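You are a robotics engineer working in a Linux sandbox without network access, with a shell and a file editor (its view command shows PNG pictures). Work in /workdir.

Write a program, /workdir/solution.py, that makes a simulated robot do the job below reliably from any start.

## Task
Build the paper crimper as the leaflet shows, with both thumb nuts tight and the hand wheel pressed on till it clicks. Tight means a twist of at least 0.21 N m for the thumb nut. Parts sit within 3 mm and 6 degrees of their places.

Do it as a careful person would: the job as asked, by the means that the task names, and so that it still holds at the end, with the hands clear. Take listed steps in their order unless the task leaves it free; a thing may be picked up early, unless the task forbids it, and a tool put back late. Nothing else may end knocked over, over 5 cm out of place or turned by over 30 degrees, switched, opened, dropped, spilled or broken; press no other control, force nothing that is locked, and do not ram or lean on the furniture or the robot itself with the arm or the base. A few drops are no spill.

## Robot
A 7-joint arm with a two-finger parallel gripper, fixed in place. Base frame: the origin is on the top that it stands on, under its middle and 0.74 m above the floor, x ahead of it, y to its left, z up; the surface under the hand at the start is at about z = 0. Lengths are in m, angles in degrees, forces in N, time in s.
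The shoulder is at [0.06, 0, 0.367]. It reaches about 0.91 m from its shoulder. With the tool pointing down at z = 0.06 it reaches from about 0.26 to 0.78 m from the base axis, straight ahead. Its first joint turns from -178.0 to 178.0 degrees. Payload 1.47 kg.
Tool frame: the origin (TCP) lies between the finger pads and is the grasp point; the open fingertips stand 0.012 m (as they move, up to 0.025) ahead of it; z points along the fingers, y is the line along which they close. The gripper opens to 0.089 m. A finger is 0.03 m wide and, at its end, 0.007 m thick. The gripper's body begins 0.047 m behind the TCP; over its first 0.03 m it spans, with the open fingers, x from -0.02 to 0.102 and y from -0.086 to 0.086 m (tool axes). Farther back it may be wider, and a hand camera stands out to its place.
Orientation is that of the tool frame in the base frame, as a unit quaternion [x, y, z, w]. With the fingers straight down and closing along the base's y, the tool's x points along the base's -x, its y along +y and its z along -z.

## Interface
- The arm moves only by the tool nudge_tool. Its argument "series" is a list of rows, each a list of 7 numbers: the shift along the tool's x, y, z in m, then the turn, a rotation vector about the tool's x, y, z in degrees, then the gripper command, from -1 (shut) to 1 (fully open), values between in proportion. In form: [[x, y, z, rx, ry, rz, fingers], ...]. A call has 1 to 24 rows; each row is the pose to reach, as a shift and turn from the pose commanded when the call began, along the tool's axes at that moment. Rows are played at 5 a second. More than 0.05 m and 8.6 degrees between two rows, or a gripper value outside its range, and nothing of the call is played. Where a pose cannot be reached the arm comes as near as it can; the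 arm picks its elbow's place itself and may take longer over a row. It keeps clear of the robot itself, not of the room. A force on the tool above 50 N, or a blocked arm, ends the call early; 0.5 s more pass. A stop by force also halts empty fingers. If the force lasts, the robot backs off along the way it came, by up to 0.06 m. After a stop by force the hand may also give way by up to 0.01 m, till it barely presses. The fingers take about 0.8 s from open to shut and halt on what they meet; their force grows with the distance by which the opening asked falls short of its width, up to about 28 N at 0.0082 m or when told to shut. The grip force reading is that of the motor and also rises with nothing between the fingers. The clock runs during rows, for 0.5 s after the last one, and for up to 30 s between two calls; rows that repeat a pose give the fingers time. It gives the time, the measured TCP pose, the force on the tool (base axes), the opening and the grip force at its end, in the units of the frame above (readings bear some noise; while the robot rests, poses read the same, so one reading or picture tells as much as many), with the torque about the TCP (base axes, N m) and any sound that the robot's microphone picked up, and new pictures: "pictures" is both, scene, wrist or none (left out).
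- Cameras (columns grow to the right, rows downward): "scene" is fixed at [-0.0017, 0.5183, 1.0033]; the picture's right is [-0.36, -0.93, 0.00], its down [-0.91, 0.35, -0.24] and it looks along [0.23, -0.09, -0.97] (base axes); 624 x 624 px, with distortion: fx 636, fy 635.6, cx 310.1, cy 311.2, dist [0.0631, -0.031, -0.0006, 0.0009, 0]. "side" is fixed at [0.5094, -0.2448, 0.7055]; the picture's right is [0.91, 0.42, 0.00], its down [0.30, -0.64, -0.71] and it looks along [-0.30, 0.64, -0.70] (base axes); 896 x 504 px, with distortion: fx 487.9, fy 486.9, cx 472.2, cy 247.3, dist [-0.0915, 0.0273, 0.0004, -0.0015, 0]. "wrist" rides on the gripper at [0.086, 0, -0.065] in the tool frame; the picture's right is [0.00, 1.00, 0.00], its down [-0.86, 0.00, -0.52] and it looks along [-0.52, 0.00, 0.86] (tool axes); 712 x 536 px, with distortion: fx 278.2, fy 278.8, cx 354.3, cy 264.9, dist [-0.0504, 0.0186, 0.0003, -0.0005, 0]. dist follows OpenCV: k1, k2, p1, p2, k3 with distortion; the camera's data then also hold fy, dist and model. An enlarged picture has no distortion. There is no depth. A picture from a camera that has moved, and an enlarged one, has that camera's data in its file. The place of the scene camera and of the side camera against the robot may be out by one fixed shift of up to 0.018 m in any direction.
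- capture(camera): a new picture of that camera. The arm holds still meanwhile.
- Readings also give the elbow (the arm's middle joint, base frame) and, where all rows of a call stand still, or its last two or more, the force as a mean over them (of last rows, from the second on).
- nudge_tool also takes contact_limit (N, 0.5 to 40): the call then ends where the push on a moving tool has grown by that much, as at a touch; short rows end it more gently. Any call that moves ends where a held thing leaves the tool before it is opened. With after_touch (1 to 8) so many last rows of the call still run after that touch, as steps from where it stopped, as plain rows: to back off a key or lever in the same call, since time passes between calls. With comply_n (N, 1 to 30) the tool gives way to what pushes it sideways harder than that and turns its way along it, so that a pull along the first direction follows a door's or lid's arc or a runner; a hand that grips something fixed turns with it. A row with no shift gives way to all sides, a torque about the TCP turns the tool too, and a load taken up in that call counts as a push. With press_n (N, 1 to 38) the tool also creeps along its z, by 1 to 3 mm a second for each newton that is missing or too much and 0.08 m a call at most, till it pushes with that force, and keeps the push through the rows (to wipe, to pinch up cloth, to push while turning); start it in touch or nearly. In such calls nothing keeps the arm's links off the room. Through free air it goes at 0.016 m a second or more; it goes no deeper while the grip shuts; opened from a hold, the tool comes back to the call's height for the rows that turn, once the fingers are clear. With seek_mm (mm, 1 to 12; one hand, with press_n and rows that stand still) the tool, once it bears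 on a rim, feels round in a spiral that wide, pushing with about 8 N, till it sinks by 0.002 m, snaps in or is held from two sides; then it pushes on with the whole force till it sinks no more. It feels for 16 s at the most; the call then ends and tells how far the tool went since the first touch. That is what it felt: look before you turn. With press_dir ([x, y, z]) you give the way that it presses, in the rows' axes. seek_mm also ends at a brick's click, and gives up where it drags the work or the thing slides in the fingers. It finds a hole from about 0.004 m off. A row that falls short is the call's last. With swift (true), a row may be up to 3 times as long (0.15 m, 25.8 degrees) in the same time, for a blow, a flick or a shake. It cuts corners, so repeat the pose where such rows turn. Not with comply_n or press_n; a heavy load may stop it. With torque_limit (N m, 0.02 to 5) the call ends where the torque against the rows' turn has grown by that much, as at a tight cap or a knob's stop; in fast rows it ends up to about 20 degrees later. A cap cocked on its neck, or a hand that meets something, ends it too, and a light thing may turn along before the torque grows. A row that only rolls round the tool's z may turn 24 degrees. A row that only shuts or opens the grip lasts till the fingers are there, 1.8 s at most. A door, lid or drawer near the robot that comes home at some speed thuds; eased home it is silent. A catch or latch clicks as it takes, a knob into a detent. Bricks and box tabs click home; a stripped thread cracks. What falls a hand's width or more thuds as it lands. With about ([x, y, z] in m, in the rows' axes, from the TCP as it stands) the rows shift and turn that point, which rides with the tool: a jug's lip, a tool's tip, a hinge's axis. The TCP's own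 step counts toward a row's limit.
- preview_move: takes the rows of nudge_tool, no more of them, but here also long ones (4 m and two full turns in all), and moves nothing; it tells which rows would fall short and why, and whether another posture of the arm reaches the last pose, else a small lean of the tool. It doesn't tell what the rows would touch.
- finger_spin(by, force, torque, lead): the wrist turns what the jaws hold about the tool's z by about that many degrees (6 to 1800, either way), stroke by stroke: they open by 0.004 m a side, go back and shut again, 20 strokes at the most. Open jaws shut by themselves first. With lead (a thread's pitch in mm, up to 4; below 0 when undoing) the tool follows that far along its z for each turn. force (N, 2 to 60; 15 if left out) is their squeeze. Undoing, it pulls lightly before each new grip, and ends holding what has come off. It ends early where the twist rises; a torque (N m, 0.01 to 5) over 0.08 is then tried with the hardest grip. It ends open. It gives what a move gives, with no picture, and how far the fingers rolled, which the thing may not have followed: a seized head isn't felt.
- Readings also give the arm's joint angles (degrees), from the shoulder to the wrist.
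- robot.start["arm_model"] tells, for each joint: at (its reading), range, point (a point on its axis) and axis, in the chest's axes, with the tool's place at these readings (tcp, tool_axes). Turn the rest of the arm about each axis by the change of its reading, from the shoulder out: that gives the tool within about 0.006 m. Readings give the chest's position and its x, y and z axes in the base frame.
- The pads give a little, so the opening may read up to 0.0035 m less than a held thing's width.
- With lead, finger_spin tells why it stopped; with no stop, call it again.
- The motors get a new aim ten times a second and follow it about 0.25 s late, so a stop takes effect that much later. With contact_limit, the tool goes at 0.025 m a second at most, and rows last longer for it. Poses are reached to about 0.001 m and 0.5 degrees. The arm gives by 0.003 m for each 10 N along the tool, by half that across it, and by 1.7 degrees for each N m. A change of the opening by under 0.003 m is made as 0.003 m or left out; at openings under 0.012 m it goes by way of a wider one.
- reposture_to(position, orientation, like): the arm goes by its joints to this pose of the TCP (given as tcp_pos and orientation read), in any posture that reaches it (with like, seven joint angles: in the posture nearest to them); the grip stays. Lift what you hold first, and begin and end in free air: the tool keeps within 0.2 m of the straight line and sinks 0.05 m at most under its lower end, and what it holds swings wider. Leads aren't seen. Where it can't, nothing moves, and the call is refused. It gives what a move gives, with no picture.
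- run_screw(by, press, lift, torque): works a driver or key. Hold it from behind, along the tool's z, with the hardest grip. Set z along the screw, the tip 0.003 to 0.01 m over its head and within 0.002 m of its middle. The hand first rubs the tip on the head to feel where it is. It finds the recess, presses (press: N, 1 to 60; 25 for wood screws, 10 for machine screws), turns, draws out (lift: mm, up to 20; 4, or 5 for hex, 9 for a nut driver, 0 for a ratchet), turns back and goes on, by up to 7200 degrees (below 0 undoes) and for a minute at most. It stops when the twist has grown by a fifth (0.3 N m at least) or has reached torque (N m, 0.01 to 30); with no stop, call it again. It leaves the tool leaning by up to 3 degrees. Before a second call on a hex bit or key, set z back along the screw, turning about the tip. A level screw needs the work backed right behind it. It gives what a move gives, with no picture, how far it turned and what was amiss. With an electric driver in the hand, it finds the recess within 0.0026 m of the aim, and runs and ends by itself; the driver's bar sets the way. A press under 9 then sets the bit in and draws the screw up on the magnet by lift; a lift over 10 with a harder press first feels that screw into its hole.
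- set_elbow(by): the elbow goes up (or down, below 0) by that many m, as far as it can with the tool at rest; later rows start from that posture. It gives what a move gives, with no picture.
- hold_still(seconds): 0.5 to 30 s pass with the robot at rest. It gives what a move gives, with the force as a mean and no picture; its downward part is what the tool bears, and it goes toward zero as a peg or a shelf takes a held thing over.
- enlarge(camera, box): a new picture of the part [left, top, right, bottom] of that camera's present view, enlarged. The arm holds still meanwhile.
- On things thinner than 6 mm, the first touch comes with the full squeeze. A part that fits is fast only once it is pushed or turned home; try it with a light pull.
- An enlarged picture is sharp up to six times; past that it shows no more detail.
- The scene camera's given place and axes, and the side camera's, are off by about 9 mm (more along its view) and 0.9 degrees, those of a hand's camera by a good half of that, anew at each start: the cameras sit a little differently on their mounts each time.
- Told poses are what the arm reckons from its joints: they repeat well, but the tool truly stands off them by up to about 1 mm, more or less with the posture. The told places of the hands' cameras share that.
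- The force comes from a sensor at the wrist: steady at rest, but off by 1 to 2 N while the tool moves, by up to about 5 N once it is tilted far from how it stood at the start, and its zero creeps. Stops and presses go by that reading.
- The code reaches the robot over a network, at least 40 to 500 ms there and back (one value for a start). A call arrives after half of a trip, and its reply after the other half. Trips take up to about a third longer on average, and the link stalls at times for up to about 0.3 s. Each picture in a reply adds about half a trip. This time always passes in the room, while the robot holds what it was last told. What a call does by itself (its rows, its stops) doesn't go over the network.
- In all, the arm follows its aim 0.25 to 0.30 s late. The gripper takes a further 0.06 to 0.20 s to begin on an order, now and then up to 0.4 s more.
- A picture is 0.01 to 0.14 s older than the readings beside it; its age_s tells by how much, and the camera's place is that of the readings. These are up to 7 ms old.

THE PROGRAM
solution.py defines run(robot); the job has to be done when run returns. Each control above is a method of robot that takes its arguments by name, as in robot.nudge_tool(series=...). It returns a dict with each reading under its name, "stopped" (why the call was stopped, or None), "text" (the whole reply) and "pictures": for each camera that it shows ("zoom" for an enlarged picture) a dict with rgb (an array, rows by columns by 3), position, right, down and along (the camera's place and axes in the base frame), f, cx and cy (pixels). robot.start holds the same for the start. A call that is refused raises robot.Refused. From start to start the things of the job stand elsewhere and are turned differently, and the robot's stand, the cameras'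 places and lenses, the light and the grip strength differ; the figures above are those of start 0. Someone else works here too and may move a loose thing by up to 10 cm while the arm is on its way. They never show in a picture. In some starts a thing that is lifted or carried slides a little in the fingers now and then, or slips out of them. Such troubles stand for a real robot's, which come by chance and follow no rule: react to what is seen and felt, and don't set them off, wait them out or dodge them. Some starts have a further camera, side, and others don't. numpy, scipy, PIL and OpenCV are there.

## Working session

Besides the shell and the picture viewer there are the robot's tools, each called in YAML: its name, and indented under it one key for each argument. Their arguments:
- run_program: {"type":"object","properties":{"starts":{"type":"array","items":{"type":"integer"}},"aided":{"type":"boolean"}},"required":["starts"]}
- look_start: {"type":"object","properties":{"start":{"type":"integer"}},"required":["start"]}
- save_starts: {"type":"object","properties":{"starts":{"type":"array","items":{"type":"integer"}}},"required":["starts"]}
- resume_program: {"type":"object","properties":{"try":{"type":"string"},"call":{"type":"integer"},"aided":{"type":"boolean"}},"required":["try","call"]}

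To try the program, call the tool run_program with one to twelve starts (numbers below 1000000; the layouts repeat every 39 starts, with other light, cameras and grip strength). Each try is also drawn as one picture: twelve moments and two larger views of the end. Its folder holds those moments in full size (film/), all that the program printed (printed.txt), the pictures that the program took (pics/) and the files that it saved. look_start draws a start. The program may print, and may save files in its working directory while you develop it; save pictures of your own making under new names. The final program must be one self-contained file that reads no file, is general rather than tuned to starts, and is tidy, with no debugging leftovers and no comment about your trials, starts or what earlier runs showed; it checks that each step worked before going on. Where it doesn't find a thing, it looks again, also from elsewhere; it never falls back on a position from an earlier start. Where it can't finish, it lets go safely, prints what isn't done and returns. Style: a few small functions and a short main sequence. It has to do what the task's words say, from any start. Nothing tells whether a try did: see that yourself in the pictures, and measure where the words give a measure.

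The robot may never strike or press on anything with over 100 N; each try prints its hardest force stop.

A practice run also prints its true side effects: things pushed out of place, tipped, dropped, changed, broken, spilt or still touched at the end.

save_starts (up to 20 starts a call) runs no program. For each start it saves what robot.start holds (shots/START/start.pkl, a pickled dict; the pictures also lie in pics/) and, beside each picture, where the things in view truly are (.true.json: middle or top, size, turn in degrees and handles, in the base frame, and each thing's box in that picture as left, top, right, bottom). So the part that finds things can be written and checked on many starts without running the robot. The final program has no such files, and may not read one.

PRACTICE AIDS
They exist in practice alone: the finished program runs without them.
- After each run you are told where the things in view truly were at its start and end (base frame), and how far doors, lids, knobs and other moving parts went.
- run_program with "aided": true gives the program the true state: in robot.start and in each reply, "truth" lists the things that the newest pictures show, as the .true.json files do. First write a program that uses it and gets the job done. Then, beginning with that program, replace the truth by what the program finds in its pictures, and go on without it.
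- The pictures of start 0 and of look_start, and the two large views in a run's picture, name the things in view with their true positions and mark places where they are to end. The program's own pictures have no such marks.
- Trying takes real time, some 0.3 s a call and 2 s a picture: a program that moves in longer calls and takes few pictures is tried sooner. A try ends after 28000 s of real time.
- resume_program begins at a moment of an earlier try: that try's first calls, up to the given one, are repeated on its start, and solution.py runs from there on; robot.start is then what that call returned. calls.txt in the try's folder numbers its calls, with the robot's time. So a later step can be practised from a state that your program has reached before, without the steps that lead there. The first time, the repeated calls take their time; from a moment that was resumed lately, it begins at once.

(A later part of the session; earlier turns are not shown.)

```bash
cd /workdir && cat src/50_bench.py src/55_job.py
```

```text
# ---------------------------------------------------------------- the bench

def look_outs(offset):
    """Tool poses from which the camera sees the near and the far part of the bench, all the way round."""
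    rings = [(0.34, 0), (0.44, -35)]
    return [from_polar(radius, 0.33, around + offset, 0, 0, lean) for i, around in enumerate(range(85, -56, -35))
            for radius, lean in rings[::(-1) ** i]]


def spread_of(kind):
    """How far off a sighting may be; a table may lean on the rim or the ribs of a tray."""
    return {FRAME: ROUGH, TABLE: ANYHOW}.get(kind, LEVEL)


def surroundings(T):
    """Points round a place, for a view that shows some of what is near it."""
    return T[:3, 3] + 0.05 * np.array([X, Y, -X, -Y])


class Bench:
    """What is known of the bench and of the job so far."""

    def __init__(self, arm):
        self.arm, self.chance = arm, np.random.default_rng(0)
        self.frame = None  # its pose
        self.survey = {}  # the look-outs, each with its latest view
        self.done = []  # the steps that have been seen to work
        self.carried = None  # the last step whose part has been on its way to the frame
        self.astray = set()  # the kinds of part that may have fallen or been moved
        self.spot = None  # where on the mat such parts are stood up
        self.failed = []  # the tool poses in which a grasp has failed

    def parts(self, frame):
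        return [(step.kind, frame @ step.place) for step in self.done]

    @property
    def crimper(self):
        return [] if self.frame is None else [(FRAME, self.frame)] + self.parts(self.frame)

    def look_round(self, look_out):
        self.arm.asked = 0 if self.arm.load else FULL_OPENING
        self.arm.travel(look_out)
        view, key = self.arm.enlarge([110, 0, 602, 325]), look_out.tobytes()
        view.earlier = self.survey[key][1].earlier if key in self.survey else view
        self.survey[key] = look_out, view
        return view

    def look_near(self, point):
        """Renew the view that shows a point best."""
        return self.look_round(min(self.survey.values(), key=lambda seen: np.linalg.norm(
            seen[1].pixels(point * [1, 1, 0]) - seen[1].size / 2))[0])

    def close_up(self, kind, T, roll):
        """A view of a part from close by, from the side that the roll gives."""
        at = apply(T, kind.middle)
        self.arm.travel(drawn_back(facing_down(at, bearing(at) + roll, 5), 0.15))
        return self.arm.view(kind.box(T, 1.5))

    def off_frame(self, kind, T):
        """Whether a part in this pose lies clear of the frame's plate, as a loose one does."""
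        return kind is FRAME or (np.abs(apply(inv(self.frame) @ T, kind.middle)) > FRAME.size / 2)[:2].any()

    def sightings(self, view, kind, misses):
        """The candidates in a view that are no part of the crimper and have not twice proved to be something else."""
        def missed(T, new):
            return sum(np.linalg.norm((T - other)[:2, 3]) < 0.03 and new == was_new for other, was_new in misses)

        found = candidates(view, kind, kind in self.astray)
        least, others = (0, []) if kind is FRAME else (0.5, self.crimper)
        shown = view.shows(np.array([apply(T, kind.middle) for _, T, _ in found]), others)
        return [(score, T, new) for (score, T, new), free in zip(found, shown)
                if free and score > least and self.off_frame(kind, T) and missed(T, new) < 2]

    def leads(self, view, kind, misses):
        """The three likeliest sightings in a view, slid onto the edges that it shows."""
        found = []
        for score, T, new in self.sightings(view, kind, misses)[:4]:
            match, slid = slide(view, kind, T)
            found.append((score + 2 * match, T if new and kind.size.max() < 0.07 else slid, new))
        return sorted(found, key=lambda lead: -lead[0])[:3]

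    def examine(self, kind, T, new):
        """Enlarge a place where a part may be. Gives its pose there, or None."""
        view, others = self.arm.view(kind.box(T, 1.2 + 0.4 * new)), self.parts(T) if kind is FRAME else self.crimper
        T, share = tumbled([view], kind, T, others) if new else identify(view, kind, T, spread_of(kind), others)
        plain = view.shows(apply(T, kind.corners), others).mean() > 0.5
        solid = likeness(view.colours(kind.box(T, 0.4)[None]), 'green').mean() < 0.5
        return T if share > SURE and (kind is FRAME or plain and solid and self.off_frame(kind, T)) else None

    def inspect(self, kind, T):
        """Look from two sides how a part lies that may have fallen over."""
        views = [self.close_up(kind, T, side * self.chance.uniform(35, 65)) for side in (-1, 1)]
        T, share = tumbled(views, kind, T, self.crimper)
        if share < SURE:
            raise Mishap('it is not where it was seen')
        return T

    def find(self, kind):
        """Go to the most promising look-outs, and then to new ones, till a part of this kind is found."""
        def promise(seen):
            return max((score for score, *_ in self.sightings(seen[1], kind, misses)), default=0)

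        misses = []
        for offset in [None] * bool(self.survey) + [0, 17]:
            for look_out in [] if offset is None else look_outs(offset):
                self.look_round(look_out)
            left = list(self.survey.values())
            for _ in range(4):
                left.sort(key=promise)
                for _, sighted, new in self.leads(self.look_round(left.pop()[0]), kind, misses):
                    T = self.examine(kind, sighted, new)
                    if T is not None:
                        return self.inspect(kind, T) if new else T
                    misses.append((sighted, new))
            self.astray |= {kind} - {FRAME}
        raise Mishap('it is nowhere to be seen')

    def measure_frame(self):
        """Find the frame, and use it to measure where the camera sits on the hand."""
        T, sightings = self.find(FRAME), []
        for roll, pitch in ((-120, 15), (-40, -10), (40, 20), (120, 0)):
            self.arm.travel(facing_down(apply(T, 0.09 * Z), bearing(T[:3, 3]) + roll, pitch) @ pose(-0.15 * Z))
            view = self.arm.view(apply(T, FRAME.corners))
            seen, share = fit([view], FRAME, T, [10, 10, 10, 0.5, 0.5, 2])
            sightings += [(view, seen)] * int(share > SURE)
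        if len(sightings) < 3:
            raise Mishap('it is not clear to see')
        frame, worst = calibrate(self.arm.camera, sightings)
        if worst > 12:
            self.arm.camera.mount = self.arm.camera.told
            raise Mishap('it has moved')
        self.frame = min((frame @ turn for turn in FRAME.turns), key=lambda T: np.cross(T[:3, 3], T[:3, 0])[2])

    def follow_frame(self, view, spread, also=()):
        """Correct the frame's pose by a view. Tells whether the frame was seen."""
        T, share = fit([view], FRAME, self.frame, [spread, spread, 0.2, 0.05, 0.05, spread / 2],
                       self.parts(self.frame) + list(also))
        if share > SURE - 0.1:
            self.frame = T
        return share > SURE - 0.1

    def sight_frame(self, step):
        """Look for the frame from above a part's place; if it does not show well from there,
        from beside that place, then all over the bench."""
        load = self.arm.load
        grip = inv(load.held) if load else step.grips[0]
        for _ in range(3):
            for aside in (0, 0.12):
                self.arm.travel(overhead(self.frame @ pose(step.entry + aside * Y) @ step.place @ grip))
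                view = self.arm.view(apply(self.frame, FRAME.corners))
                held = [(load.kind, view.tool @ load.held)] if load else []
                in_sight = len(view.edges(FRAME, self.frame, self.parts(self.frame) + held)[0]) > 150
                if in_sight and self.follow_frame(view, 4, held):
                    return
            T = self.find(FRAME)
            yaw = yaw_of(self.frame) + wrap(yaw_of(T) - yaw_of(self.frame), 180)
            self.frame = pose([*T[:2, 3], self.frame[2, 3]], Z * yaw)
        raise Mishap('the frame is not where it was seen')

    def off_place(self, step, view, shorts=(0,), spread=1.5):
        """A part's pose against its place as a view shows it, or None if it isn't about there."""
        kind, spread = step.kind, [spread] * 5 + [8 if step.kind is NUT else spread]
        self.follow_frame(view, 1.5, [(kind, self.frame @ step.place)])
        T, share = max((fit([view], kind, self.frame @ pose(short * step.entry) @ step.place, spread, self.crimper)
                        for short in shorts), key=lambda seen: seen[1])
        there = share > SURE and bared(view, kind, T, self.crimper) < 0.88
        return inv(self.frame @ step.place) @ T if there else None

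    def sits(self, step):
        """Look from up to three sides whether a part sits in its place."""
        T = self.frame @ step.place
        view = self.arm.view(np.vstack([step.kind.box(T, 1.3), surroundings(T)]))
        return seated(self.off_place(step, view)) or any(
            seated(self.off_place(step, self.close_up(step.kind, T, roll))) for roll in (-100, 100))


def seated(off):
    return off is not None and np.linalg.norm(off[:3, 3]) < 2.3 * MM and tilt_of(off) < 4.5


# ---------------------------------------------------------------- picking

HAND_ROOM = [Prism(rect(-26, 26, -80, 80), -120, -42), Prism(rect(20, 106, -22, 22), -100, -44),
             Prism(rect(-72, -20, -45, 45), -150, -84), Prism(rect(-20, 20, -55, 55), -42, -8)]


def strain(tool):
    """How badly a tool pose suits the arm."""
    roll, reach = abs(to_polar(tool)[3]), stretch(tool)
    return 100 * (roll > 160) + roll / 100 + 200 * max(0, 0.35 - reach) + 300 * max(0, reach - 0.96) + 5 * reach


def clashes(bench, tool):
    points = apply(inv(tool), np.vstack([apply(T, kind.shape.points) for kind, T in bench.crimper]))
    return any(prism.holds(points).any() for prism in HAND_ROOM)


def hindrance(bench, tool):
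    """How often a grasp has failed with the fingers about here, plus how often with the camera about here."""
    def near(point, other_point, other, within):
        return int(np.linalg.norm(apply(tool, point) - apply(other, other_point)) < within)

    finger, camera = 20 * MM * Y, bench.arm.camera.told[:3, 3]
    return sum(near(finger, finger, other, 12 * MM) + near(finger, -finger, other, 12 * MM)
               + near(camera, camera, other, 30 * MM) for other in bench.failed)


def awkwardness(bench, tool):
    return strain(tool) + 100 * clashes(bench, within_reach(tool)) + 30 * hindrance(bench, tool)


def choose_grip(bench, step, poses):
    """Of a part's poses that look alike and of its grips, those that suit the arm and the surroundings best."""
    def cost(option):
        rank, T, grip = option
        slope = abs((T @ grip)[2, 1])  # of the line along which the fingers close
        return (awkwardness(bench, T @ grip) + strain(bench.frame @ step.place @ grip)
                + 0.5 * rank + 12 * slope + 300 * max(0, slope - 0.36))

    level = [T for T in poses if tilt_of(T) < 37]
    return min(((rank, T, grip) for T in level for rank, grip in enumerate(step.grips)), key=cost)[1:]


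def shallower(arm, kind, T, grip, width):
    """The fingers have met something. Lift them off it, and give the grip from there if it still holds the part."""
    arm.move(raised(arm.tool, 2 * MM))
    points = apply(inv(arm.tool) @ T, kind.shape.points)
    between = points[(np.abs(points[:, 0]) < HALF_FINGER * MM) & (points[:, 2] < fingertip(width) - 4.5 * MM)]
    if not len(between) or np.ptp(between[:, 1]) < width - 1 * MM:
        raise Mishap('the fingers met something')
    return grip @ pose(Z * (inv(T @ grip) @ arm.tool)[2, 3])


def grasp(bench, kind, T, grip, width):
    """Come down on a part, looking before and after, and shut the fingers on it.
    If it does not show from down there, it may be gone or only hidden, so look again from above."""
    arm, spread = bench.arm, spread_of(kind) / 2
    arm.asked = width + (5 if hindrance(bench, T @ grip) else 10) * MM
    bench.failed.append(T @ grip)
    arm.travel(drawn_back(T @ grip, 0.07))
    for again in (False, True):
        if again:
            arm.move(drawn_back(T @ grip, 0.07))
        views = [arm.view(kind.box(T, 1.3))]
        seen, share = identify(views[0], kind, T, spread, bench.crimper)
        if share < SURE or seen[:3, 0] @ T[:3, 0] < 0.8:
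            raise Mishap('it is not where it was seen')
        T = seen
        arm.move(drawn_back(T @ grip, 0.065))
        if not arm.feel(within_reach(T @ grip), 5, 4 * MM):
            grip = shallower(arm, kind, T, grip, width)
        views.append(arm.view(kind.box(T, 1.3)))
        seen, share = fit(views[1:], kind, T, spread, bench.crimper)
        if share > SURE - 0.1:
            T, _ = fit(views, kind, seen, spread / 2, bench.crimper)
            break
    arm.set_fingers(0)
    if abs(arm.opening - width) > 3.5 * MM:
        raise Mishap('the fingers did not close on it')
    off = inv(arm.tool) @ T @ grip
    arm.load = Load(kind, width, pose(off[:3, 3] * [1, 0, 1], turn_of(off) * Y) @ inv(grip), T)
    bench.failed.pop()


def set_down(bench, T):
    """Stand the load on the bench in this pose, let go, and look at it."""
    arm = bench.arm
    goal = within_reach(T @ inv(arm.load.held))
    arm.travel(raised(goal, 0.04))
    arm.feel(raised(goal, 4 * MM), 4)
    arm.feel(raised(goal, -3 * MM), 3, 1 * MM)
    arm.let_go()
    bench.look_near(T[:3, 3])


def tipping_grip(kind, T, heading, pitches):
    """A grip from this heading that goes as deep as it can while the fingertips stay off the bench at
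    both pitches, and the width of the part in it."""
    tool = facing_down(apply(T, kind.middle), heading, pitches[0])
    points = apply(inv(tool) @ T, kind.shape.points)
    ups = np.array([[np.sin(p), 0, -np.cos(p)] for p in np.radians(pitches)])
    floors = (points @ ups.T).min(0) + 2.5 * MM

    def depth(x):
        corners = x + HALF_FINGER * MM * np.array([[-1], [1]])
        return min(12 * MM, np.min((floors - corners * ups[:, 0]) / ups[:, 2]))

    x = max(np.arange(-9, 10) * MM, key=lambda x: depth(x) - 0.2 * abs(x))
    width = np.ptp(points[:, 1])
    return inv(T) @ tool @ pose([x, 0, depth(x) - fingertip(width)]), width


def tipped(T, heading, angle):
    """A part's turn after the hand, holding it from this heading, has pitched by the angle."""
    return pose(turn=facing_down(0 * Z, heading)[:3, 1] * angle) @ pose(turn=turn_of(T))


def headings_across(kind, T, axes):
    """The headings from which the fingers can close along one of these axes of a part."""
    spans = [(T @ turn)[:3, axis] for turn in kind.turns for axis in axes if kind.size[axis] < 0.07]
    return [np.degrees(np.arctan2(y, x)) + side for x, y, z in spans if abs(z) < 0.3 for side in (90, -90)]


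def rearrange(bench, kind, T):
    """Bring a part that is hemmed in or has fallen over to a free spot on the mat.
    If it lies there already, give it a quarter turn towards upright."""
    def cost(heading):
        return awkwardness(bench, T @ tipping_grip(kind, T, heading, pitches)[0])

    righting = [heading for heading in headings_across(kind, T, (0, 1))
                if kind.uprightness(tipped(T, heading, 90)) > kind.uprightness(T) + 0.5]
    pitches, headings = (-20, 60), righting
    there = bench.spot is not None and np.linalg.norm((T[:3, 3] - bench.spot)[:2]) < 0.05
    if not there or min(map(cost, righting), default=np.inf) > 100:
        look_out, _ = max(bench.survey.values(), key=lambda seen: roomiest(seen[1])[0])
        bench.spot = roomiest(bench.look_round(look_out))[1]
        pitches, headings = (0, 0), headings_across(kind, T, (0, 1, 2))
    if not headings:
        raise Mishap('it lies so that it cannot be taken')
    heading = min(headings, key=cost)
    grasp(bench, kind, T, *tipping_grip(kind, T, heading, pitches))
    bench.arm.move(raised(bench.arm.tool, 0.06))
    heading = min(righting, key=lambda other: abs(wrap(other - heading)), default=heading)
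    inwards = bearing(bench.spot) + 125 * np.sign(wrap(bearing(bench.frame[:3, 3]) - bearing(bench.spot)))
    set_down(bench, kind.stood(pose(turn=Z * (inwards - heading)) @ tipped(T, heading, np.ptp(pitches)), bench.spot))


def fetch(bench, step):
    """Find a part, get it standing free if it does not, and lift it."""
    kind = step.kind
    for _ in range(6):
        T = bench.find(kind)
        if kind.uprightness(T) > 0.85:
            T, grip = choose_grip(bench, step, [T @ turn for turn in kind.turns])
            if hindrance(bench, T @ grip) < 3:
                grasp(bench, kind, T, grip, step.width)
                return bench.arm.move(raised(bench.arm.tool, 0.06))
        rearrange(bench, kind, T)
    raise Mishap('it would not stand up')


# ---------------------------------------------------------------- fitting

NUDGES = MM * np.array([(0, 0), (0, -0.7), (0, 0.7), (0, -1.4), (-0.8, 0), (0.8, 0), (0, 1.4), (0, -0.3),
                        *ring(1.1, sides=4, start=45), (-1.5, 0), (1.5, 0), (0, 0.3), (0, -1)])


def follow_load(bench, view):
    """Correct the load's pose in the hand by a view; it may have slid since it was last seen."""
    def seen(down, slid):
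        return fit([view], load.kind, view.tool @ pose(down * MM * Z) @ load.held,
                   [slid, 0.3, slid, 0.5, 2 * slid, 0.5], bench.crimper, view.tool[:3, :3])

    load = bench.arm.load
    near, far = seen(0, 1.5), max((seen(down, 5) for down in (0, 6, 12)), key=lambda seen: seen[1])
    T, share = far if far[1] > near[1] + 0.08 else near
    if share > SURE - 0.15:
        load.held = inv(view.tool) @ T


def tool_at(bench, step, short, nudge=(0, 0)):
    """The tool pose that holds the load so far short of its place, and nudged across its way."""
    way = unit(step.entry)
    shift = short * way + nudge[0] * np.cross(Y, way) + nudge[1] * Y
    return bench.frame @ pose(shift) @ step.place @ inv(bench.arm.load.held)


def short_of(bench, step, held):
    """How far a part so held stands from its place, along its way in."""
    return dot(apply(inv(bench.frame), (bench.arm.tool @ held)[:3, 3]) - step.place[:3, 3], unit(step.entry))


def backed_out(bench, step, by):
    return pose(bench.frame[:3, :3] @ unit(step.entry) * by) @ bench.arm.tool


def carry(bench, step):
    """Take the load to above its place."""
    arm, bench.carried = bench.arm, step
    bench.sight_frame(step)
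    follow_load(bench, arm.view(step.kind.box(arm.tool @ arm.load.held, 1.5)))
    arm.move(overhead(tool_at(bench, step, np.linalg.norm(step.entry) + 12 * MM)))


def aim(bench, step):
    """Hold the load before its place and look at both."""
    arm = bench.arm
    arm.move(tool_at(bench, step, np.linalg.norm(step.entry) + 12 * MM))
    T = arm.tool @ arm.load.held
    view = arm.view(np.vstack([step.kind.box(T, 1.2), surroundings(T)]))
    follow_load(bench, view)
    bench.follow_frame(view, 1, [(step.kind, view.tool @ arm.load.held)])


def put_in(bench, step):
    """Feel the load into its place, a little to one side each time that it catches."""
    arm = bench.arm
    for i, nudge in enumerate(NUDGES):
        if i % 4 == 0:
            aim(bench, step)
            short = np.linalg.norm(step.entry) + 1 * MM
        arm.move(tool_at(bench, step, short + 2 * MM, nudge))
        for left, pace in ((4 * MM, 2.5 * MM), (-0.7 * MM, 1 * MM)):
            if short > step.free + left and not arm.feel(tool_at(bench, step, step.free + left, nudge), 7, pace):
                break
        short = short_of(bench, step, arm.load.held)
        if short < step.free + 1.8 * MM:
            return
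        arm.move(backed_out(bench, step, 2 * MM))
    aim(bench, step)
    raise Mishap('it would not go in')


def tighten(bench, step):
    """Spin a nut down its stud till it is tight."""
    arm, held = bench.arm, bench.arm.load.held
    arm.load = None
    for _ in range(6):
        arm.call('finger_spin', by=1800, force=20, torque=0.3, lead=1.25)
        if 'twist' in (arm.now['stopped'] or '') and short_of(bench, step, held) < 4 * MM:
            return
    raise Mishap('it would not come tight')


def press_on(bench, step):
    """Push the wheel along its shaft till it clicks. If no click is heard, try it with a light pull."""
    arm = bench.arm
    for beyond in np.array([0, 1.5, 3, 4.5]) * MM:
        arm.feel(backed_out(bench, step, -short_of(bench, step, arm.load.held) - beyond), 18, 1 * MM)
        if 'snap' in arm.heard or 'click' in arm.heard:
            return arm.move(backed_out(bench, step, beyond))
    if arm.feel(backed_out(bench, step, 10 * MM), 4, 1 * MM):
        aim(bench, step)
        raise Mishap('it would not click on')


def do(bench, step):
    """Carry out one step of the leaflet and see that it worked. At a second go the part may be in or near its place."""
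    arm, kind, off = bench.arm, step.kind, None
    if bench.carried is step:
        bench.sight_frame(step)
        view = bench.close_up(kind, bench.frame @ step.place, bench.chance.choice((-100, 100)))
        off = bench.off_place(step, view, (0, 0.5, 1), 3)
    if off is None:
        fetch(bench, step)
        carry(bench, step)
    elif seated(off) and kind not in (NUT, WHEEL):
        return
    else:
        grasp(bench, kind, *choose_grip(bench, step, [bench.frame @ step.place @ off]), step.width)
    arm.heard = ''
    if off is None or short_of(bench, step, arm.load.held) > step.free + 1.8 * MM:
        put_in(bench, step)
    if kind is NUT:
        tighten(bench, step)
    if kind is WHEEL:
        press_on(bench, step)
    arm.let_go()
    if not bench.sits(step):
        raise Mishap('it does not sit in its place')


def free_hand(bench):
    """Put back what is held, and get the fingers clear."""
    if bench.arm.load:
        set_down(bench, bench.arm.load.source)
    else:
        bench.arm.let_go()


def persist(bench, kind, action):
    """Try an action; after a mishap, or a picture that makes no sense, free the hand,
    look where the part may have fallen, and try again."""
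    trouble = None
    for _ in range(10):
        try:
            if trouble:
                bench.astray |= {kind} - {FRAME}
                free_hand(bench)
            if isinstance(trouble, Slip):
                bench.look_near(bench.arm.tool[:3, 3])
            return action()
        except (Mishap, ValueError) as mishap:
            trouble = mishap
    raise Mishap(f'with the {kind.name}, {trouble}')


def run(robot):
    bench = Bench(Arm(robot))
    try:
        persist(bench, FRAME, bench.measure_frame)
        for step in STEPS:
            persist(bench, step.kind, functools.partial(do, bench, step))
            bench.done.append(step)
    except Mishap as mishap:
        print(f'Stopped: {mishap}. Not fitted: {", ".join(step.kind.name for step in STEPS[len(bench.done):])}.')
        with contextlib.suppress(Mishap):
            free_hand(bench)
    with contextlib.suppress(Mishap):
        bench.arm.travel(look_outs(0)[0])
```

```bash
cd /workdir && cat src/*.py > solution.py && cp solution.py final.py && timeout 60 python names.py solution.py | tail -5; python -c "import ast;ast.parse(open('solution.py').read())"; grep -n "open(\|truth\|print(\|imwrite\|pickle" solution.py; wc solution.py; md5sum solution.py
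```

```text
undefined set()
unused {'run'}
unused methods []
unused attrs set()
long []
1342:        print(f'Stopped: {mishap}. Not fitted: {", ".join(step.kind.name for step in STEPS[len(bench.done):])}.')
 1346  8315 62949 solution.py
35d02ee6597b39805244c425cebd1b33  solution.py
```

run_program:
  starts: [410,411,412,413,414,415,416,417,418,419]
  aided: false

```text
start 410: the program ran to its end; ended at 1325 s after 523 calls; force stops 0; side effects: none; picture: runs/028_start410/film.png
truly, at the start (base frame, m): crimper frame middle [0.265, 0.247, 0.065], turned -87.0 degrees; brass saddle middle [0.2, 0.53, 0.012], turned -90.0 degrees; brass saddle middle [0.27, 0.41, 0.012], turned -90.0 degrees; white spacer middle [0.27, 0.59, 0.022], turned -90.0 degrees; white spacer middle [0.27, 0.47, 0.022], turned -90.0 degrees; black keeper middle [0.2, 0.41, 0.013], turned -90.0 degrees; black keeper middle [0.2, 0.59, 0.013], turned -90.0 degrees; drive roller middle [0.193, -0.013, 0.022], turned 176.0 degrees; top roller middle [0.267, -0.007, 0.022], turned 176.0 degrees; feed table middle [0.443, 0.525, 0.017], turned -161.0 degrees; feed table middle [0.35, 0.435, 0.022], turned -90.0 degrees; crimper bridge middle [0.354, 0.009, 0.018], turned -94.0 degrees; thumb nut middle [0.27, 0.53, 0.012], turned 180.0 degrees; thumb nut middle [0.2, 0.47, 0.012], turned 180.0 degrees; hand wheel middle [0.344, -0.121, 0.029], turned 176.0 degrees; bearing tray middle [0.28, 0.5, 0.006], turned -90.0 degrees
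truly, at the end (base frame, m): crimper frame middle [0.265, 0.247, 0.065], turned -87.0 degrees; brass saddle middle [0.261, 0.327, 0.044], turned 93.0 degrees; brass saddle middle [0.269, 0.167, 0.044], turned -87.0 degrees; white spacer middle [0.261, 0.327, 0.07], turned 93.0 degrees; white spacer middle [0.269, 0.167, 0.07], turned -87.0 degrees; black keeper middle [0.26, 0.327, 0.098], turned 93.0 degrees; black keeper middle [0.269, 0.167, 0.098], turned -87.0 degrees; drive roller middle [0.266, 0.235, 0.052], turned -177.0 degrees; top roller middle [0.265, 0.246, 0.088], turned -177.0 degrees; feed table middle [0.22, 0.244, 0.074], turned 93.0 degrees; feed table middle [0.31, 0.25, 0.074], turned -87.0 degrees; crimper bridge middle [0.265, 0.247, 0.122], turned -87.0 degrees; thumb nut middle [0.248, 0.166, 0.123], turned 89.0 degrees; thumb nut middle [0.281, 0.328, 0.123], turned -134.0 degrees; hand wheel middle [0.271, 0.138, 0.052], turned -177.0 degrees; bearing tray middle [0.28, 0.5, 0.006], turned -90.0 degrees

start 411: the program ran to its end; ended at 1189 s after 459 calls; force stops 0; side effects: none; picture: runs/028_start411/film.png
truly, at the start (base frame, m): crimper frame middle [0.253, 0.296, 0.065], turned -84.0 degrees; brass saddle middle [0.2, 0.58, 0.012], turned -90.0 degrees; brass saddle middle [0.27, 0.46, 0.012], turned -90.0 degrees; white spacer middle [0.27, 0.64, 0.022], turned -90.0 degrees; white spacer middle [0.27, 0.52, 0.022], turned -90.0 degrees; black keeper middle [0.2, 0.46, 0.013], turned -90.0 degrees; black keeper middle [0.2, 0.64, 0.013], turned -90.0 degrees; drive roller middle [0.201, 0.034, 0.022], turned 180.0 degrees; top roller middle [0.274, 0.045, 0.022], turned 180.0 degrees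; feed table middle [0.383, 0.606, 0.022], turned -42.0 degrees; feed table middle [0.35, 0.485, 0.022], turned -90.0 degrees; crimper bridge middle [0.36, 0.067, 0.018], turned -90.0 degrees; thumb nut middle [0.27, 0.58, 0.012], turned 180.0 degrees; thumb nut middle [0.2, 0.52, 0.012], turned 180.0 degrees; hand wheel middle [0.358, -0.064, 0.029], turned 180.0 degrees; bearing tray middle [0.28, 0.55, 0.006], turned -90.0 degrees
truly, at the end (base frame, m): crimper frame middle [0.253, 0.296, 0.065], turned -83.0 degrees; brass saddle middle [0.262, 0.216, 0.044], turned -83.0 degrees; brass saddle middle [0.244, 0.376, 0.044], turned 97.0 degrees; white spacer middle [0.244, 0.376, 0.07], turned 97.0 degrees; white spacer middle [0.262, 0.216, 0.07], turned -83.0 degrees; black keeper middle [0.244, 0.376, 0.098], turned 96.0 degrees; black keeper middle [0.263, 0.216, 0.098], turned -83.0 degrees; drive roller middle [0.255, 0.284, 0.052], turned -173.0 degrees; top roller middle [0.254, 0.295, 0.088], turned -173.0 degrees; feed table middle [0.209, 0.292, 0.074], turned -83.0 degrees; feed table middle [0.298, 0.302, 0.074], turned -84.0 degrees; crimper bridge middle [0.254, 0.297, 0.122], turned -84.0 degrees; thumb nut middle [0.242, 0.214, 0.123], turned 89.0 degrees; thumb nut middle [0.264, 0.378, 0.123], turned -87.0 degrees; hand wheel middle [0.266, 0.187, 0.052], turned -173.0 degrees; bearing tray middle [0.28, 0.55, 0.006], turned -90.0 degrees

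start 412: the program ran to its end; ended at 1145 s after 465 calls; force stops 0; side effects: none; picture: runs/028_start412/film.png
truly, at the start (base frame, m): crimper frame middle [0.237, 0.347, 0.065], turned -93.0 degrees; brass saddle middle [0.2, 0.63, 0.012], turned -90.0 degrees; brass saddle middle [0.27, 0.51, 0.012], turned -90.0 degrees; white spacer middle [0.27, 0.69, 0.022], turned -90.0 degrees; white spacer middle [0.27, 0.57, 0.022], turned -90.0 degrees; black keeper middle [0.2, 0.51, 0.013], turned -90.0 degrees; black keeper middle [0.2, 0.69, 0.013], turned -90.0 degrees; drive roller middle [0.19, 0.092, 0.022], turned 177.0 degrees; top roller middle [0.263, 0.099, 0.022], turned 177.0 degrees; feed table middle [0.418, 0.659, 0.02], turned -2.0 degrees; feed table middle [0.361, 0.534, 0.022], turned 91.0 degrees; crimper bridge middle [0.35, 0.117, 0.018], turned -93.0 degrees; thumb nut middle [0.27, 0.63, 0.012], turned 180.0 degrees; thumb nut middle [0.2, 0.57, 0.012], turned 180.0 degrees; hand wheel middle [0.342, -0.013, 0.029], turned 177.0 degrees; crimper leaflet middle [0.543, 0.377, 0.133], turned -88.0 degrees
truly, at the end (base frame, m): crimper frame middle [0.237, 0.347, 0.065], turned -93.0 degrees; brass saddle middle [0.241, 0.427, 0.044], turned 87.0 degrees; brass saddle middle [0.233, 0.267, 0.044], turned -92.0 degrees; white spacer middle [0.241, 0.427, 0.07], turned 87.0 degrees; white spacer middle [0.233, 0.267, 0.07], turned -92.0 degrees; black keeper middle [0.24, 0.427, 0.098], turned 88.0 degrees; black keeper middle [0.234, 0.268, 0.098], turned -93.0 degrees; drive roller middle [0.237, 0.336, 0.052], turned 177.0 degrees; top roller middle [0.237, 0.348, 0.088], turned 178.0 degrees; feed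 table middle [0.191, 0.349, 0.074], turned -92.0 degrees; feed table middle [0.282, 0.345, 0.074], turned 87.0 degrees; crimper bridge middle [0.237, 0.348, 0.122], turned -93.0 degrees; thumb nut middle [0.213, 0.268, 0.123], turned 79.0 degrees; thumb nut middle [0.26, 0.426, 0.123], turned -117.0 degrees; hand wheel middle [0.232, 0.238, 0.052], turned 177.0 degrees

start 413: the program ran to its end; ended at 1237 s after 482 calls; force stops 0; side effects: none; picture: runs/028_start413/film.png
truly, at the start (base frame, m): crimper frame middle [0.24, 0.35, 0.065], turned -92.0 degrees; brass saddle middle [0.2, 0.63, 0.012], turned -90.0 degrees; brass saddle middle [0.27, 0.51, 0.012], turned -90.0 degrees; white spacer middle [0.27, 0.69, 0.022], turned -90.0 degrees; white spacer middle [0.27, 0.57, 0.022], turned -90.0 degrees; black keeper middle [0.2, 0.51, 0.013], turned -90.0 degrees; black keeper middle [0.2, 0.69, 0.013], turned -90.0 degrees; drive roller middle [0.205, 0.093, 0.022], turned 179.0 degrees; top roller middle [0.279, 0.103, 0.022], turned 179.0 degrees; feed table middle [0.431, 0.661, 0.017], turned -112.0 degrees; feed table middle [0.397, 0.515, 0.022], turned 90.0 degrees; crimper bridge middle [0.365, 0.123, 0.018], turned -91.0 degrees; thumb nut middle [0.27, 0.63, 0.012], turned 180.0 degrees; thumb nut middle [0.2, 0.57, 0.012], turned 180.0 degrees; hand wheel middle [0.361, -0.008, 0.029], turned 179.0 degrees; roller tray middle [0.29, 0.094, 0.01], turned -91.0 degrees
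truly, at the end (base frame, m): crimper frame middle [0.24, 0.35, 0.065], turned -92.0 degrees; brass saddle middle [0.243, 0.43, 0.044], turned 88.0 degrees; brass saddle middle [0.238, 0.27, 0.044], turned -92.0 degrees; white spacer middle [0.238, 0.27, 0.07], turned -92.0 degrees; white spacer middle [0.243, 0.43, 0.07], turned 88.0 degrees; black keeper middle [0.243, 0.43, 0.098], turned 88.0 degrees; black keeper middle [0.238, 0.27, 0.098], turned -92.0 degrees; drive roller middle [0.24, 0.339, 0.052], turned 178.0 degrees; top roller middle [0.241, 0.351, 0.088], turned 178.0 degrees; feed table middle [0.195, 0.352, 0.074], turned 88.0 degrees; feed table middle [0.285, 0.349, 0.074], turned 88.0 degrees; crimper bridge middle [0.24, 0.351, 0.122], turned -92.0 degrees; thumb nut middle [0.218, 0.27, 0.123], turned 84.0 degrees; thumb nut middle [0.263, 0.429, 0.123], turned -114.0 degrees; hand wheel middle [0.237, 0.241, 0.052], turned 178.0 degrees

start 414: the program ran to its end; ended at 1372 s after 475 calls; force stops 0; side effects: none; picture: runs/028_start414/film.png
truly, at the start (base frame, m): crimper frame middle [0.247, 0.351, 0.065], turned -90.0 degrees; brass saddle middle [0.2, 0.63, 0.012], turned -90.0 degrees; brass saddle middle [0.27, 0.51, 0.012], turned -90.0 degrees; white spacer middle [0.27, 0.69, 0.022], turned -90.0 degrees; white spacer middle [0.27, 0.57, 0.022], turned -90.0 degrees; black keeper middle [0.2, 0.51, 0.013], turned -90.0 degrees; black keeper middle [0.2, 0.69, 0.013], turned -90.0 degrees; drive roller middle [0.199, 0.091, 0.022], turned -177.0 degrees; top roller middle [0.271, 0.106, 0.022], turned -177.0 degrees; feed table middle [0.382, 0.646, 0.022], turned -159.0 degrees; feed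 table middle [0.35, 0.535, 0.022], turned -90.0 degrees; crimper bridge middle [0.356, 0.133, 0.018], turned -87.0 degrees; thumb nut middle [0.27, 0.63, 0.012], turned 180.0 degrees; thumb nut middle [0.2, 0.57, 0.012], turned 180.0 degrees; hand wheel middle [0.361, 0.002, 0.029], turned -177.0 degrees
truly, at the end (base frame, m): crimper frame middle [0.247, 0.352, 0.065], turned -90.0 degrees; brass saddle middle [0.247, 0.432, 0.044], turned -90.0 degrees; brass saddle middle [0.247, 0.271, 0.044], turned -90.0 degrees; white spacer middle [0.247, 0.271, 0.07], turned -90.0 degrees; white spacer middle [0.247, 0.432, 0.07], turned 90.0 degrees; black keeper middle [0.247, 0.432, 0.098], turned 89.0 degrees; black keeper middle [0.247, 0.271, 0.098], turned -90.0 degrees; drive roller middle [0.247, 0.341, 0.052], turned 180.0 degrees; top roller middle [0.247, 0.35, 0.088], turned -180.0 degrees; feed table middle [0.202, 0.352, 0.074], turned 90.0 degrees; feed table middle [0.292, 0.352, 0.074], turned -90.0 degrees; crimper bridge middle [0.248, 0.351, 0.122], turned -90.0 degrees; thumb nut middle [0.267, 0.432, 0.123], turned -94.0 degrees; thumb nut middle [0.227, 0.272, 0.123], turned 69.0 degrees; hand wheel middle [0.247, 0.243, 0.052], turned 180.0 degrees; roller tray middle [0.283, 0.099, 0.01], turned -87.0 degrees

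start 415: the program ran to its end; ended at 1140 s after 470 calls; force stops 0; side effects: none; picture: runs/028_start415/film.png
truly, at the start (base frame, m): crimper frame middle [0.258, 0.296, 0.065], turned -86.0 degrees; brass saddle middle [0.2, 0.58, 0.012], turned -90.0 degrees; brass saddle middle [0.27, 0.46, 0.012], turned -90.0 degrees; white spacer middle [0.27, 0.64, 0.022], turned -90.0 degrees; white spacer middle [0.27, 0.52, 0.022], turned -90.0 degrees; black keeper middle [0.2, 0.46, 0.013], turned -90.0 degrees; black keeper middle [0.2, 0.64, 0.013], turned -90.0 degrees; drive roller middle [0.192, 0.025, 0.022], turned -179.0 degrees; top roller middle [0.265, 0.037, 0.022], turned -179.0 degrees; feed table middle [0.365, 0.572, 0.022], turned -171.0 degrees; feed table middle [0.39, 0.377, 0.017], turned -77.0 degrees; crimper bridge middle [0.35, 0.061, 0.018], turned -89.0 degrees; thumb nut middle [0.27, 0.58, 0.012], turned 180.0 degrees; thumb nut middle [0.2, 0.52, 0.012], turned 180.0 degrees; hand wheel middle [0.351, -0.07, 0.029], turned -179.0 degrees; crimper leaflet middle [0.551, 0.297, 0.133], turned -89.0 degrees
truly, at the end (base frame, m): crimper frame middle [0.257, 0.297, 0.065], turned -86.0 degrees; brass saddle middle [0.251, 0.377, 0.044], turned 94.0 degrees; brass saddle middle [0.264, 0.217, 0.044], turned -86.0 degrees; white spacer middle [0.264, 0.217, 0.07], turned -86.0 degrees; white spacer middle [0.252, 0.377, 0.07], turned 94.0 degrees; black keeper middle [0.251, 0.377, 0.098], turned 94.0 degrees; black keeper middle [0.264, 0.217, 0.098], turned -86.0 degrees; drive roller middle [0.258, 0.285, 0.052], turned -176.0 degrees; top roller middle [0.258, 0.296, 0.088], turned -176.0 degrees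; feed table middle [0.213, 0.294, 0.074], turned 94.0 degrees; feed table middle [0.302, 0.3, 0.074], turned -86.0 degrees; crimper bridge middle [0.258, 0.298, 0.122], turned -86.0 degrees; thumb nut middle [0.272, 0.378, 0.123], turned -88.0 degrees; thumb nut middle [0.243, 0.215, 0.123], turned 69.0 degrees; hand wheel middle [0.266, 0.188, 0.052], turned -176.0 degrees; bearing tray middle [0.28, 0.55, 0.006], turned -90.0 degrees

start 416: the program ran to its end; ended at 1185 s after 462 calls; force stops 0; side effects: none; picture: runs/028_start416/film.png
truly, at the start (base frame, m): crimper frame middle [0.245, 0.345, 0.065], turned -90.0 degrees; brass saddle middle [0.2, 0.63, 0.012], turned -90.0 degrees; brass saddle middle [0.27, 0.51, 0.012], turned -90.0 degrees; white spacer middle [0.27, 0.69, 0.022], turned -90.0 degrees; white spacer middle [0.27, 0.57, 0.022], turned -90.0 degrees; black keeper middle [0.2, 0.51, 0.013], turned -90.0 degrees; black keeper middle [0.2, 0.69, 0.013], turned -90.0 degrees; drive roller middle [0.201, 0.084, 0.022], turned 180.0 degrees; top roller middle [0.274, 0.095, 0.022], turned 180.0 degrees; feed table middle [0.35, 0.665, 0.022], turned -90.0 degrees; feed table middle [0.38, 0.432, 0.018], turned -64.0 degrees; crimper bridge middle [0.36, 0.117, 0.018], turned -90.0 degrees; thumb nut middle [0.27, 0.63, 0.012], turned -180.0 degrees; thumb nut middle [0.2, 0.57, 0.012], turned -180.0 degrees; hand wheel middle [0.358, -0.014, 0.029], turned -180.0 degrees; crimper leaflet middle [0.565, 0.354, 0.133], turned -89.0 degrees
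truly, at the end (base frame, m): crimper frame middle [0.245, 0.345, 0.065], turned -90.0 degrees; brass saddle middle [0.245, 0.426, 0.044], turned 90.0 degrees; brass saddle middle [0.245, 0.265, 0.044], turned -90.0 degrees; white spacer middle [0.245, 0.425, 0.07], turned 90.0 degrees; white spacer middle [0.245, 0.265, 0.07], turned -90.0 degrees; black keeper middle [0.245, 0.425, 0.098], turned 90.0 degrees; black keeper middle [0.245, 0.265, 0.098], turned -90.0 degrees; drive roller middle [0.245, 0.334, 0.052], turned 180.0 degrees; top roller middle [0.245, 0.344, 0.088], turned 180.0 degrees; feed table middle [0.2, 0.345, 0.074], turned 90.0 degrees; feed table middle [0.289, 0.345, 0.074], turned -90.0 degrees; crimper bridge middle [0.245, 0.346, 0.122], turned -90.0 degrees; thumb nut middle [0.225, 0.265, 0.123], turned 86.0 degrees; thumb nut middle [0.265, 0.425, 0.123], turned -108.0 degrees; hand wheel middle [0.245, 0.236, 0.052], turned 180.0 degrees

start 417: the program ran to its end; ended at 1245 s after 456 calls; force stops 0; side effects: none; picture: runs/028_start417/film.png
truly, at the start (base frame, m): crimper frame middle [0.232, 0.335, 0.065], turned -91.0 degrees; brass saddle middle [0.213, 0.632, 0.012], turned -93.0 degrees; brass saddle middle [0.276, 0.509, 0.012], turned -93.0 degrees; white spacer middle [0.286, 0.688, 0.022], turned -93.0 degrees; white spacer middle [0.279, 0.569, 0.022], turned -93.0 degrees; black keeper middle [0.206, 0.513, 0.013], turned -93.0 degrees; black keeper middle [0.216, 0.692, 0.013], turned -93.0 degrees; drive roller middle [0.201, 0.084, 0.022], turned 180.0 degrees; top roller middle [0.274, 0.095, 0.022], turned 180.0 degrees; feed table middle [0.442, 0.659, 0.016], turned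 87.0 degrees; feed table middle [0.357, 0.529, 0.022], turned -93.0 degrees; crimper bridge middle [0.36, 0.117, 0.018], turned -90.0 degrees; thumb nut middle [0.283, 0.629, 0.012], turned 177.0 degrees; thumb nut middle [0.21, 0.573, 0.012], turned 177.0 degrees; hand wheel middle [0.358, -0.014, 0.029], turned 180.0 degrees
truly, at the end (base frame, m): crimper frame middle [0.232, 0.335, 0.065], turned -91.0 degrees; brass saddle middle [0.231, 0.255, 0.044], turned -91.0 degrees; brass saddle middle [0.233, 0.415, 0.044], turned 89.0 degrees; white spacer middle [0.233, 0.415, 0.07], turned 89.0 degrees; white spacer middle [0.231, 0.255, 0.07], turned -91.0 degrees; black keeper middle [0.232, 0.415, 0.098], turned 89.0 degrees; black keeper middle [0.231, 0.255, 0.098], turned -91.0 degrees; drive roller middle [0.232, 0.324, 0.052], turned 179.0 degrees; top roller middle [0.232, 0.334, 0.088], turned 179.0 degrees; feed table middle [0.187, 0.335, 0.074], turned -91.0 degrees; feed table middle [0.277, 0.335, 0.074], turned -91.0 degrees; crimper bridge middle [0.232, 0.334, 0.122], turned -91.0 degrees; thumb nut middle [0.253, 0.415, 0.123], turned -94.0 degrees; thumb nut middle [0.211, 0.255, 0.123], turned 61.0 degrees; hand wheel middle [0.231, 0.227, 0.052], turned 179.0 degrees

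start 418: the program ran to its end; ended at 1235 s after 465 calls; force stops 0; side effects: none; picture: runs/028_start418/film.png
truly, at the start (base frame, m): crimper frame middle [0.264, 0.246, 0.065], turned -84.0 degrees; brass saddle middle [0.2, 0.53, 0.012], turned -90.0 degrees; brass saddle middle [0.27, 0.41, 0.012], turned -90.0 degrees; white spacer middle [0.27, 0.59, 0.022], turned -90.0 degrees; white spacer middle [0.27, 0.47, 0.022], turned -90.0 degrees; black keeper middle [0.2, 0.41, 0.013], turned -90.0 degrees; black keeper middle [0.2, 0.59, 0.013], turned -90.0 degrees; drive roller middle [0.207, -0.015, 0.022], turned 180.0 degrees; top roller middle [0.28, -0.005, 0.022], turned 180.0 degrees; feed table middle [0.389, 0.571, 0.022], turned 46.0 degrees; feed table middle [0.35, 0.435, 0.022], turned -90.0 degrees; crimper bridge middle [0.366, 0.017, 0.018], turned -90.0 degrees; thumb nut middle [0.27, 0.53, 0.012], turned 180.0 degrees; thumb nut middle [0.2, 0.47, 0.012], turned 180.0 degrees; hand wheel middle [0.364, -0.114, 0.029], turned 180.0 degrees; bearing tray middle [0.28, 0.5, 0.006], turned -90.0 degrees
truly, at the end (base frame, m): crimper frame middle [0.264, 0.246, 0.065], turned -84.0 degrees; brass saddle middle [0.255, 0.326, 0.044], turned 96.0 degrees; brass saddle middle [0.273, 0.166, 0.044], turned -84.0 degrees; white spacer middle [0.255, 0.326, 0.07], turned 96.0 degrees; white spacer middle [0.273, 0.167, 0.07], turned -84.0 degrees; black keeper middle [0.255, 0.326, 0.098], turned 96.0 degrees; black keeper middle [0.273, 0.167, 0.098], turned -84.0 degrees; drive roller middle [0.266, 0.235, 0.052], turned -174.0 degrees; top roller middle [0.264, 0.246, 0.088], turned 6.0 degrees; feed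 table middle [0.219, 0.241, 0.074], turned -84.0 degrees; feed table middle [0.308, 0.251, 0.074], turned -84.0 degrees; crimper bridge middle [0.264, 0.247, 0.122], turned -84.0 degrees; thumb nut middle [0.275, 0.328, 0.123], turned -88.0 degrees; thumb nut middle [0.252, 0.164, 0.123], turned 93.0 degrees; hand wheel middle [0.276, 0.138, 0.052], turned -174.0 degrees; bearing tray middle [0.28, 0.5, 0.006], turned -90.0 degrees

start 419: the program ran to its end; ended at 1414 s after 491 calls; force stops 0; side effects: none; picture: runs/028_start419/film.png
truly, at the start (base frame, m): crimper frame middle [0.247, 0.344, 0.065], turned -85.0 degrees; brass saddle middle [0.2, 0.63, 0.012], turned -90.0 degrees; brass saddle middle [0.27, 0.51, 0.012], turned -90.0 degrees; white spacer middle [0.27, 0.69, 0.022], turned -90.0 degrees; white spacer middle [0.27, 0.57, 0.022], turned -90.0 degrees; black keeper middle [0.2, 0.51, 0.013], turned -90.0 degrees; black keeper middle [0.2, 0.69, 0.013], turned -90.0 degrees; drive roller middle [0.201, 0.084, 0.022], turned 180.0 degrees; top roller middle [0.274, 0.095, 0.022], turned 180.0 degrees; feed table middle [0.423, 0.673, 0.017], turned 93.0 degrees; feed table middle [0.366, 0.552, 0.022], turned -13.0 degrees; crimper bridge middle [0.36, 0.117, 0.018], turned -90.0 degrees; thumb nut middle [0.27, 0.63, 0.012], turned 180.0 degrees; thumb nut middle [0.2, 0.57, 0.012], turned 180.0 degrees; hand wheel middle [0.358, -0.014, 0.029], turned 180.0 degrees; bearing tray middle [0.28, 0.6, 0.006], turned -90.0 degrees
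truly, at the end (base frame, m): crimper frame middle [0.247, 0.343, 0.065], turned -85.0 degrees; brass saddle middle [0.24, 0.424, 0.044], turned 95.0 degrees; brass saddle middle [0.254, 0.263, 0.044], turned -85.0 degrees; white spacer middle [0.254, 0.263, 0.07], turned -85.0 degrees; white spacer middle [0.241, 0.424, 0.07], turned 95.0 degrees; black keeper middle [0.241, 0.423, 0.098], turned 95.0 degrees; black keeper middle [0.254, 0.263, 0.098], turned -85.0 degrees; drive roller middle [0.248, 0.333, 0.052], turned -175.0 degrees; top roller middle [0.247, 0.342, 0.088], turned -175.0 degrees; feed table middle [0.203, 0.34, 0.074], turned -85.0 degrees; feed table middle [0.292, 0.348, 0.074], turned -85.0 degrees; crimper bridge middle [0.248, 0.343, 0.122], turned -86.0 degrees; thumb nut middle [0.261, 0.425, 0.123], turned -102.0 degrees; thumb nut middle [0.234, 0.262, 0.123], turned 61.0 degrees; hand wheel middle [0.256, 0.236, 0.052], turned -175.0 degrees
```

```bash
cd /workdir; ls runs/028_start410 | head; for s in 410 411 412 413 414 415 416 417 418 419; do d=runs/028_start$s; echo "$s printed:$(wc -c < $d/printed.txt) spins:$(grep -c finger_spin $d/calls.txt)"; done; grep -n finger_spin runs/028_start410/calls.txt | cut -c1-400; tail -12 runs/028_start410/calls.txt | cut -c1-250
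```

```text
calls.txt
film
film.png
pics
printed.txt
solution.py
410 printed:0 spins:6
411 printed:0 spins:6
412 printed:0 spins:6
413 printed:0 spins:6
414 printed:0 spins:6
415 printed:0 spins:6
416 printed:0 spins:6
417 printed:0 spins:6
418 printed:0 spins:6
419 printed:0 spins:6
426:426 901.1 s finger_spin
427:427 961.6 s finger_spin
428:428 996.2 s finger_spin
483:483 1170.4 s finger_spin
484:484 1230.5 s finger_spin
485:485 1253.5 s finger_spin
512 1306.4 s nudge_tool
513 1309.3 s nudge_tool
514 1310.6 s nudge_tool
515 1312.1 s nudge_tool
516 1313.4 s nudge_tool
517 1315.3 s nudge_tool
518 1316.9 s nudge_tool
519 1318.2 s nudge_tool
520 1318.4 s enlarge
521 1320.8 s nudge_tool
522 1323.9 s reposture_to
523 1325.0 s nudge_tool
```

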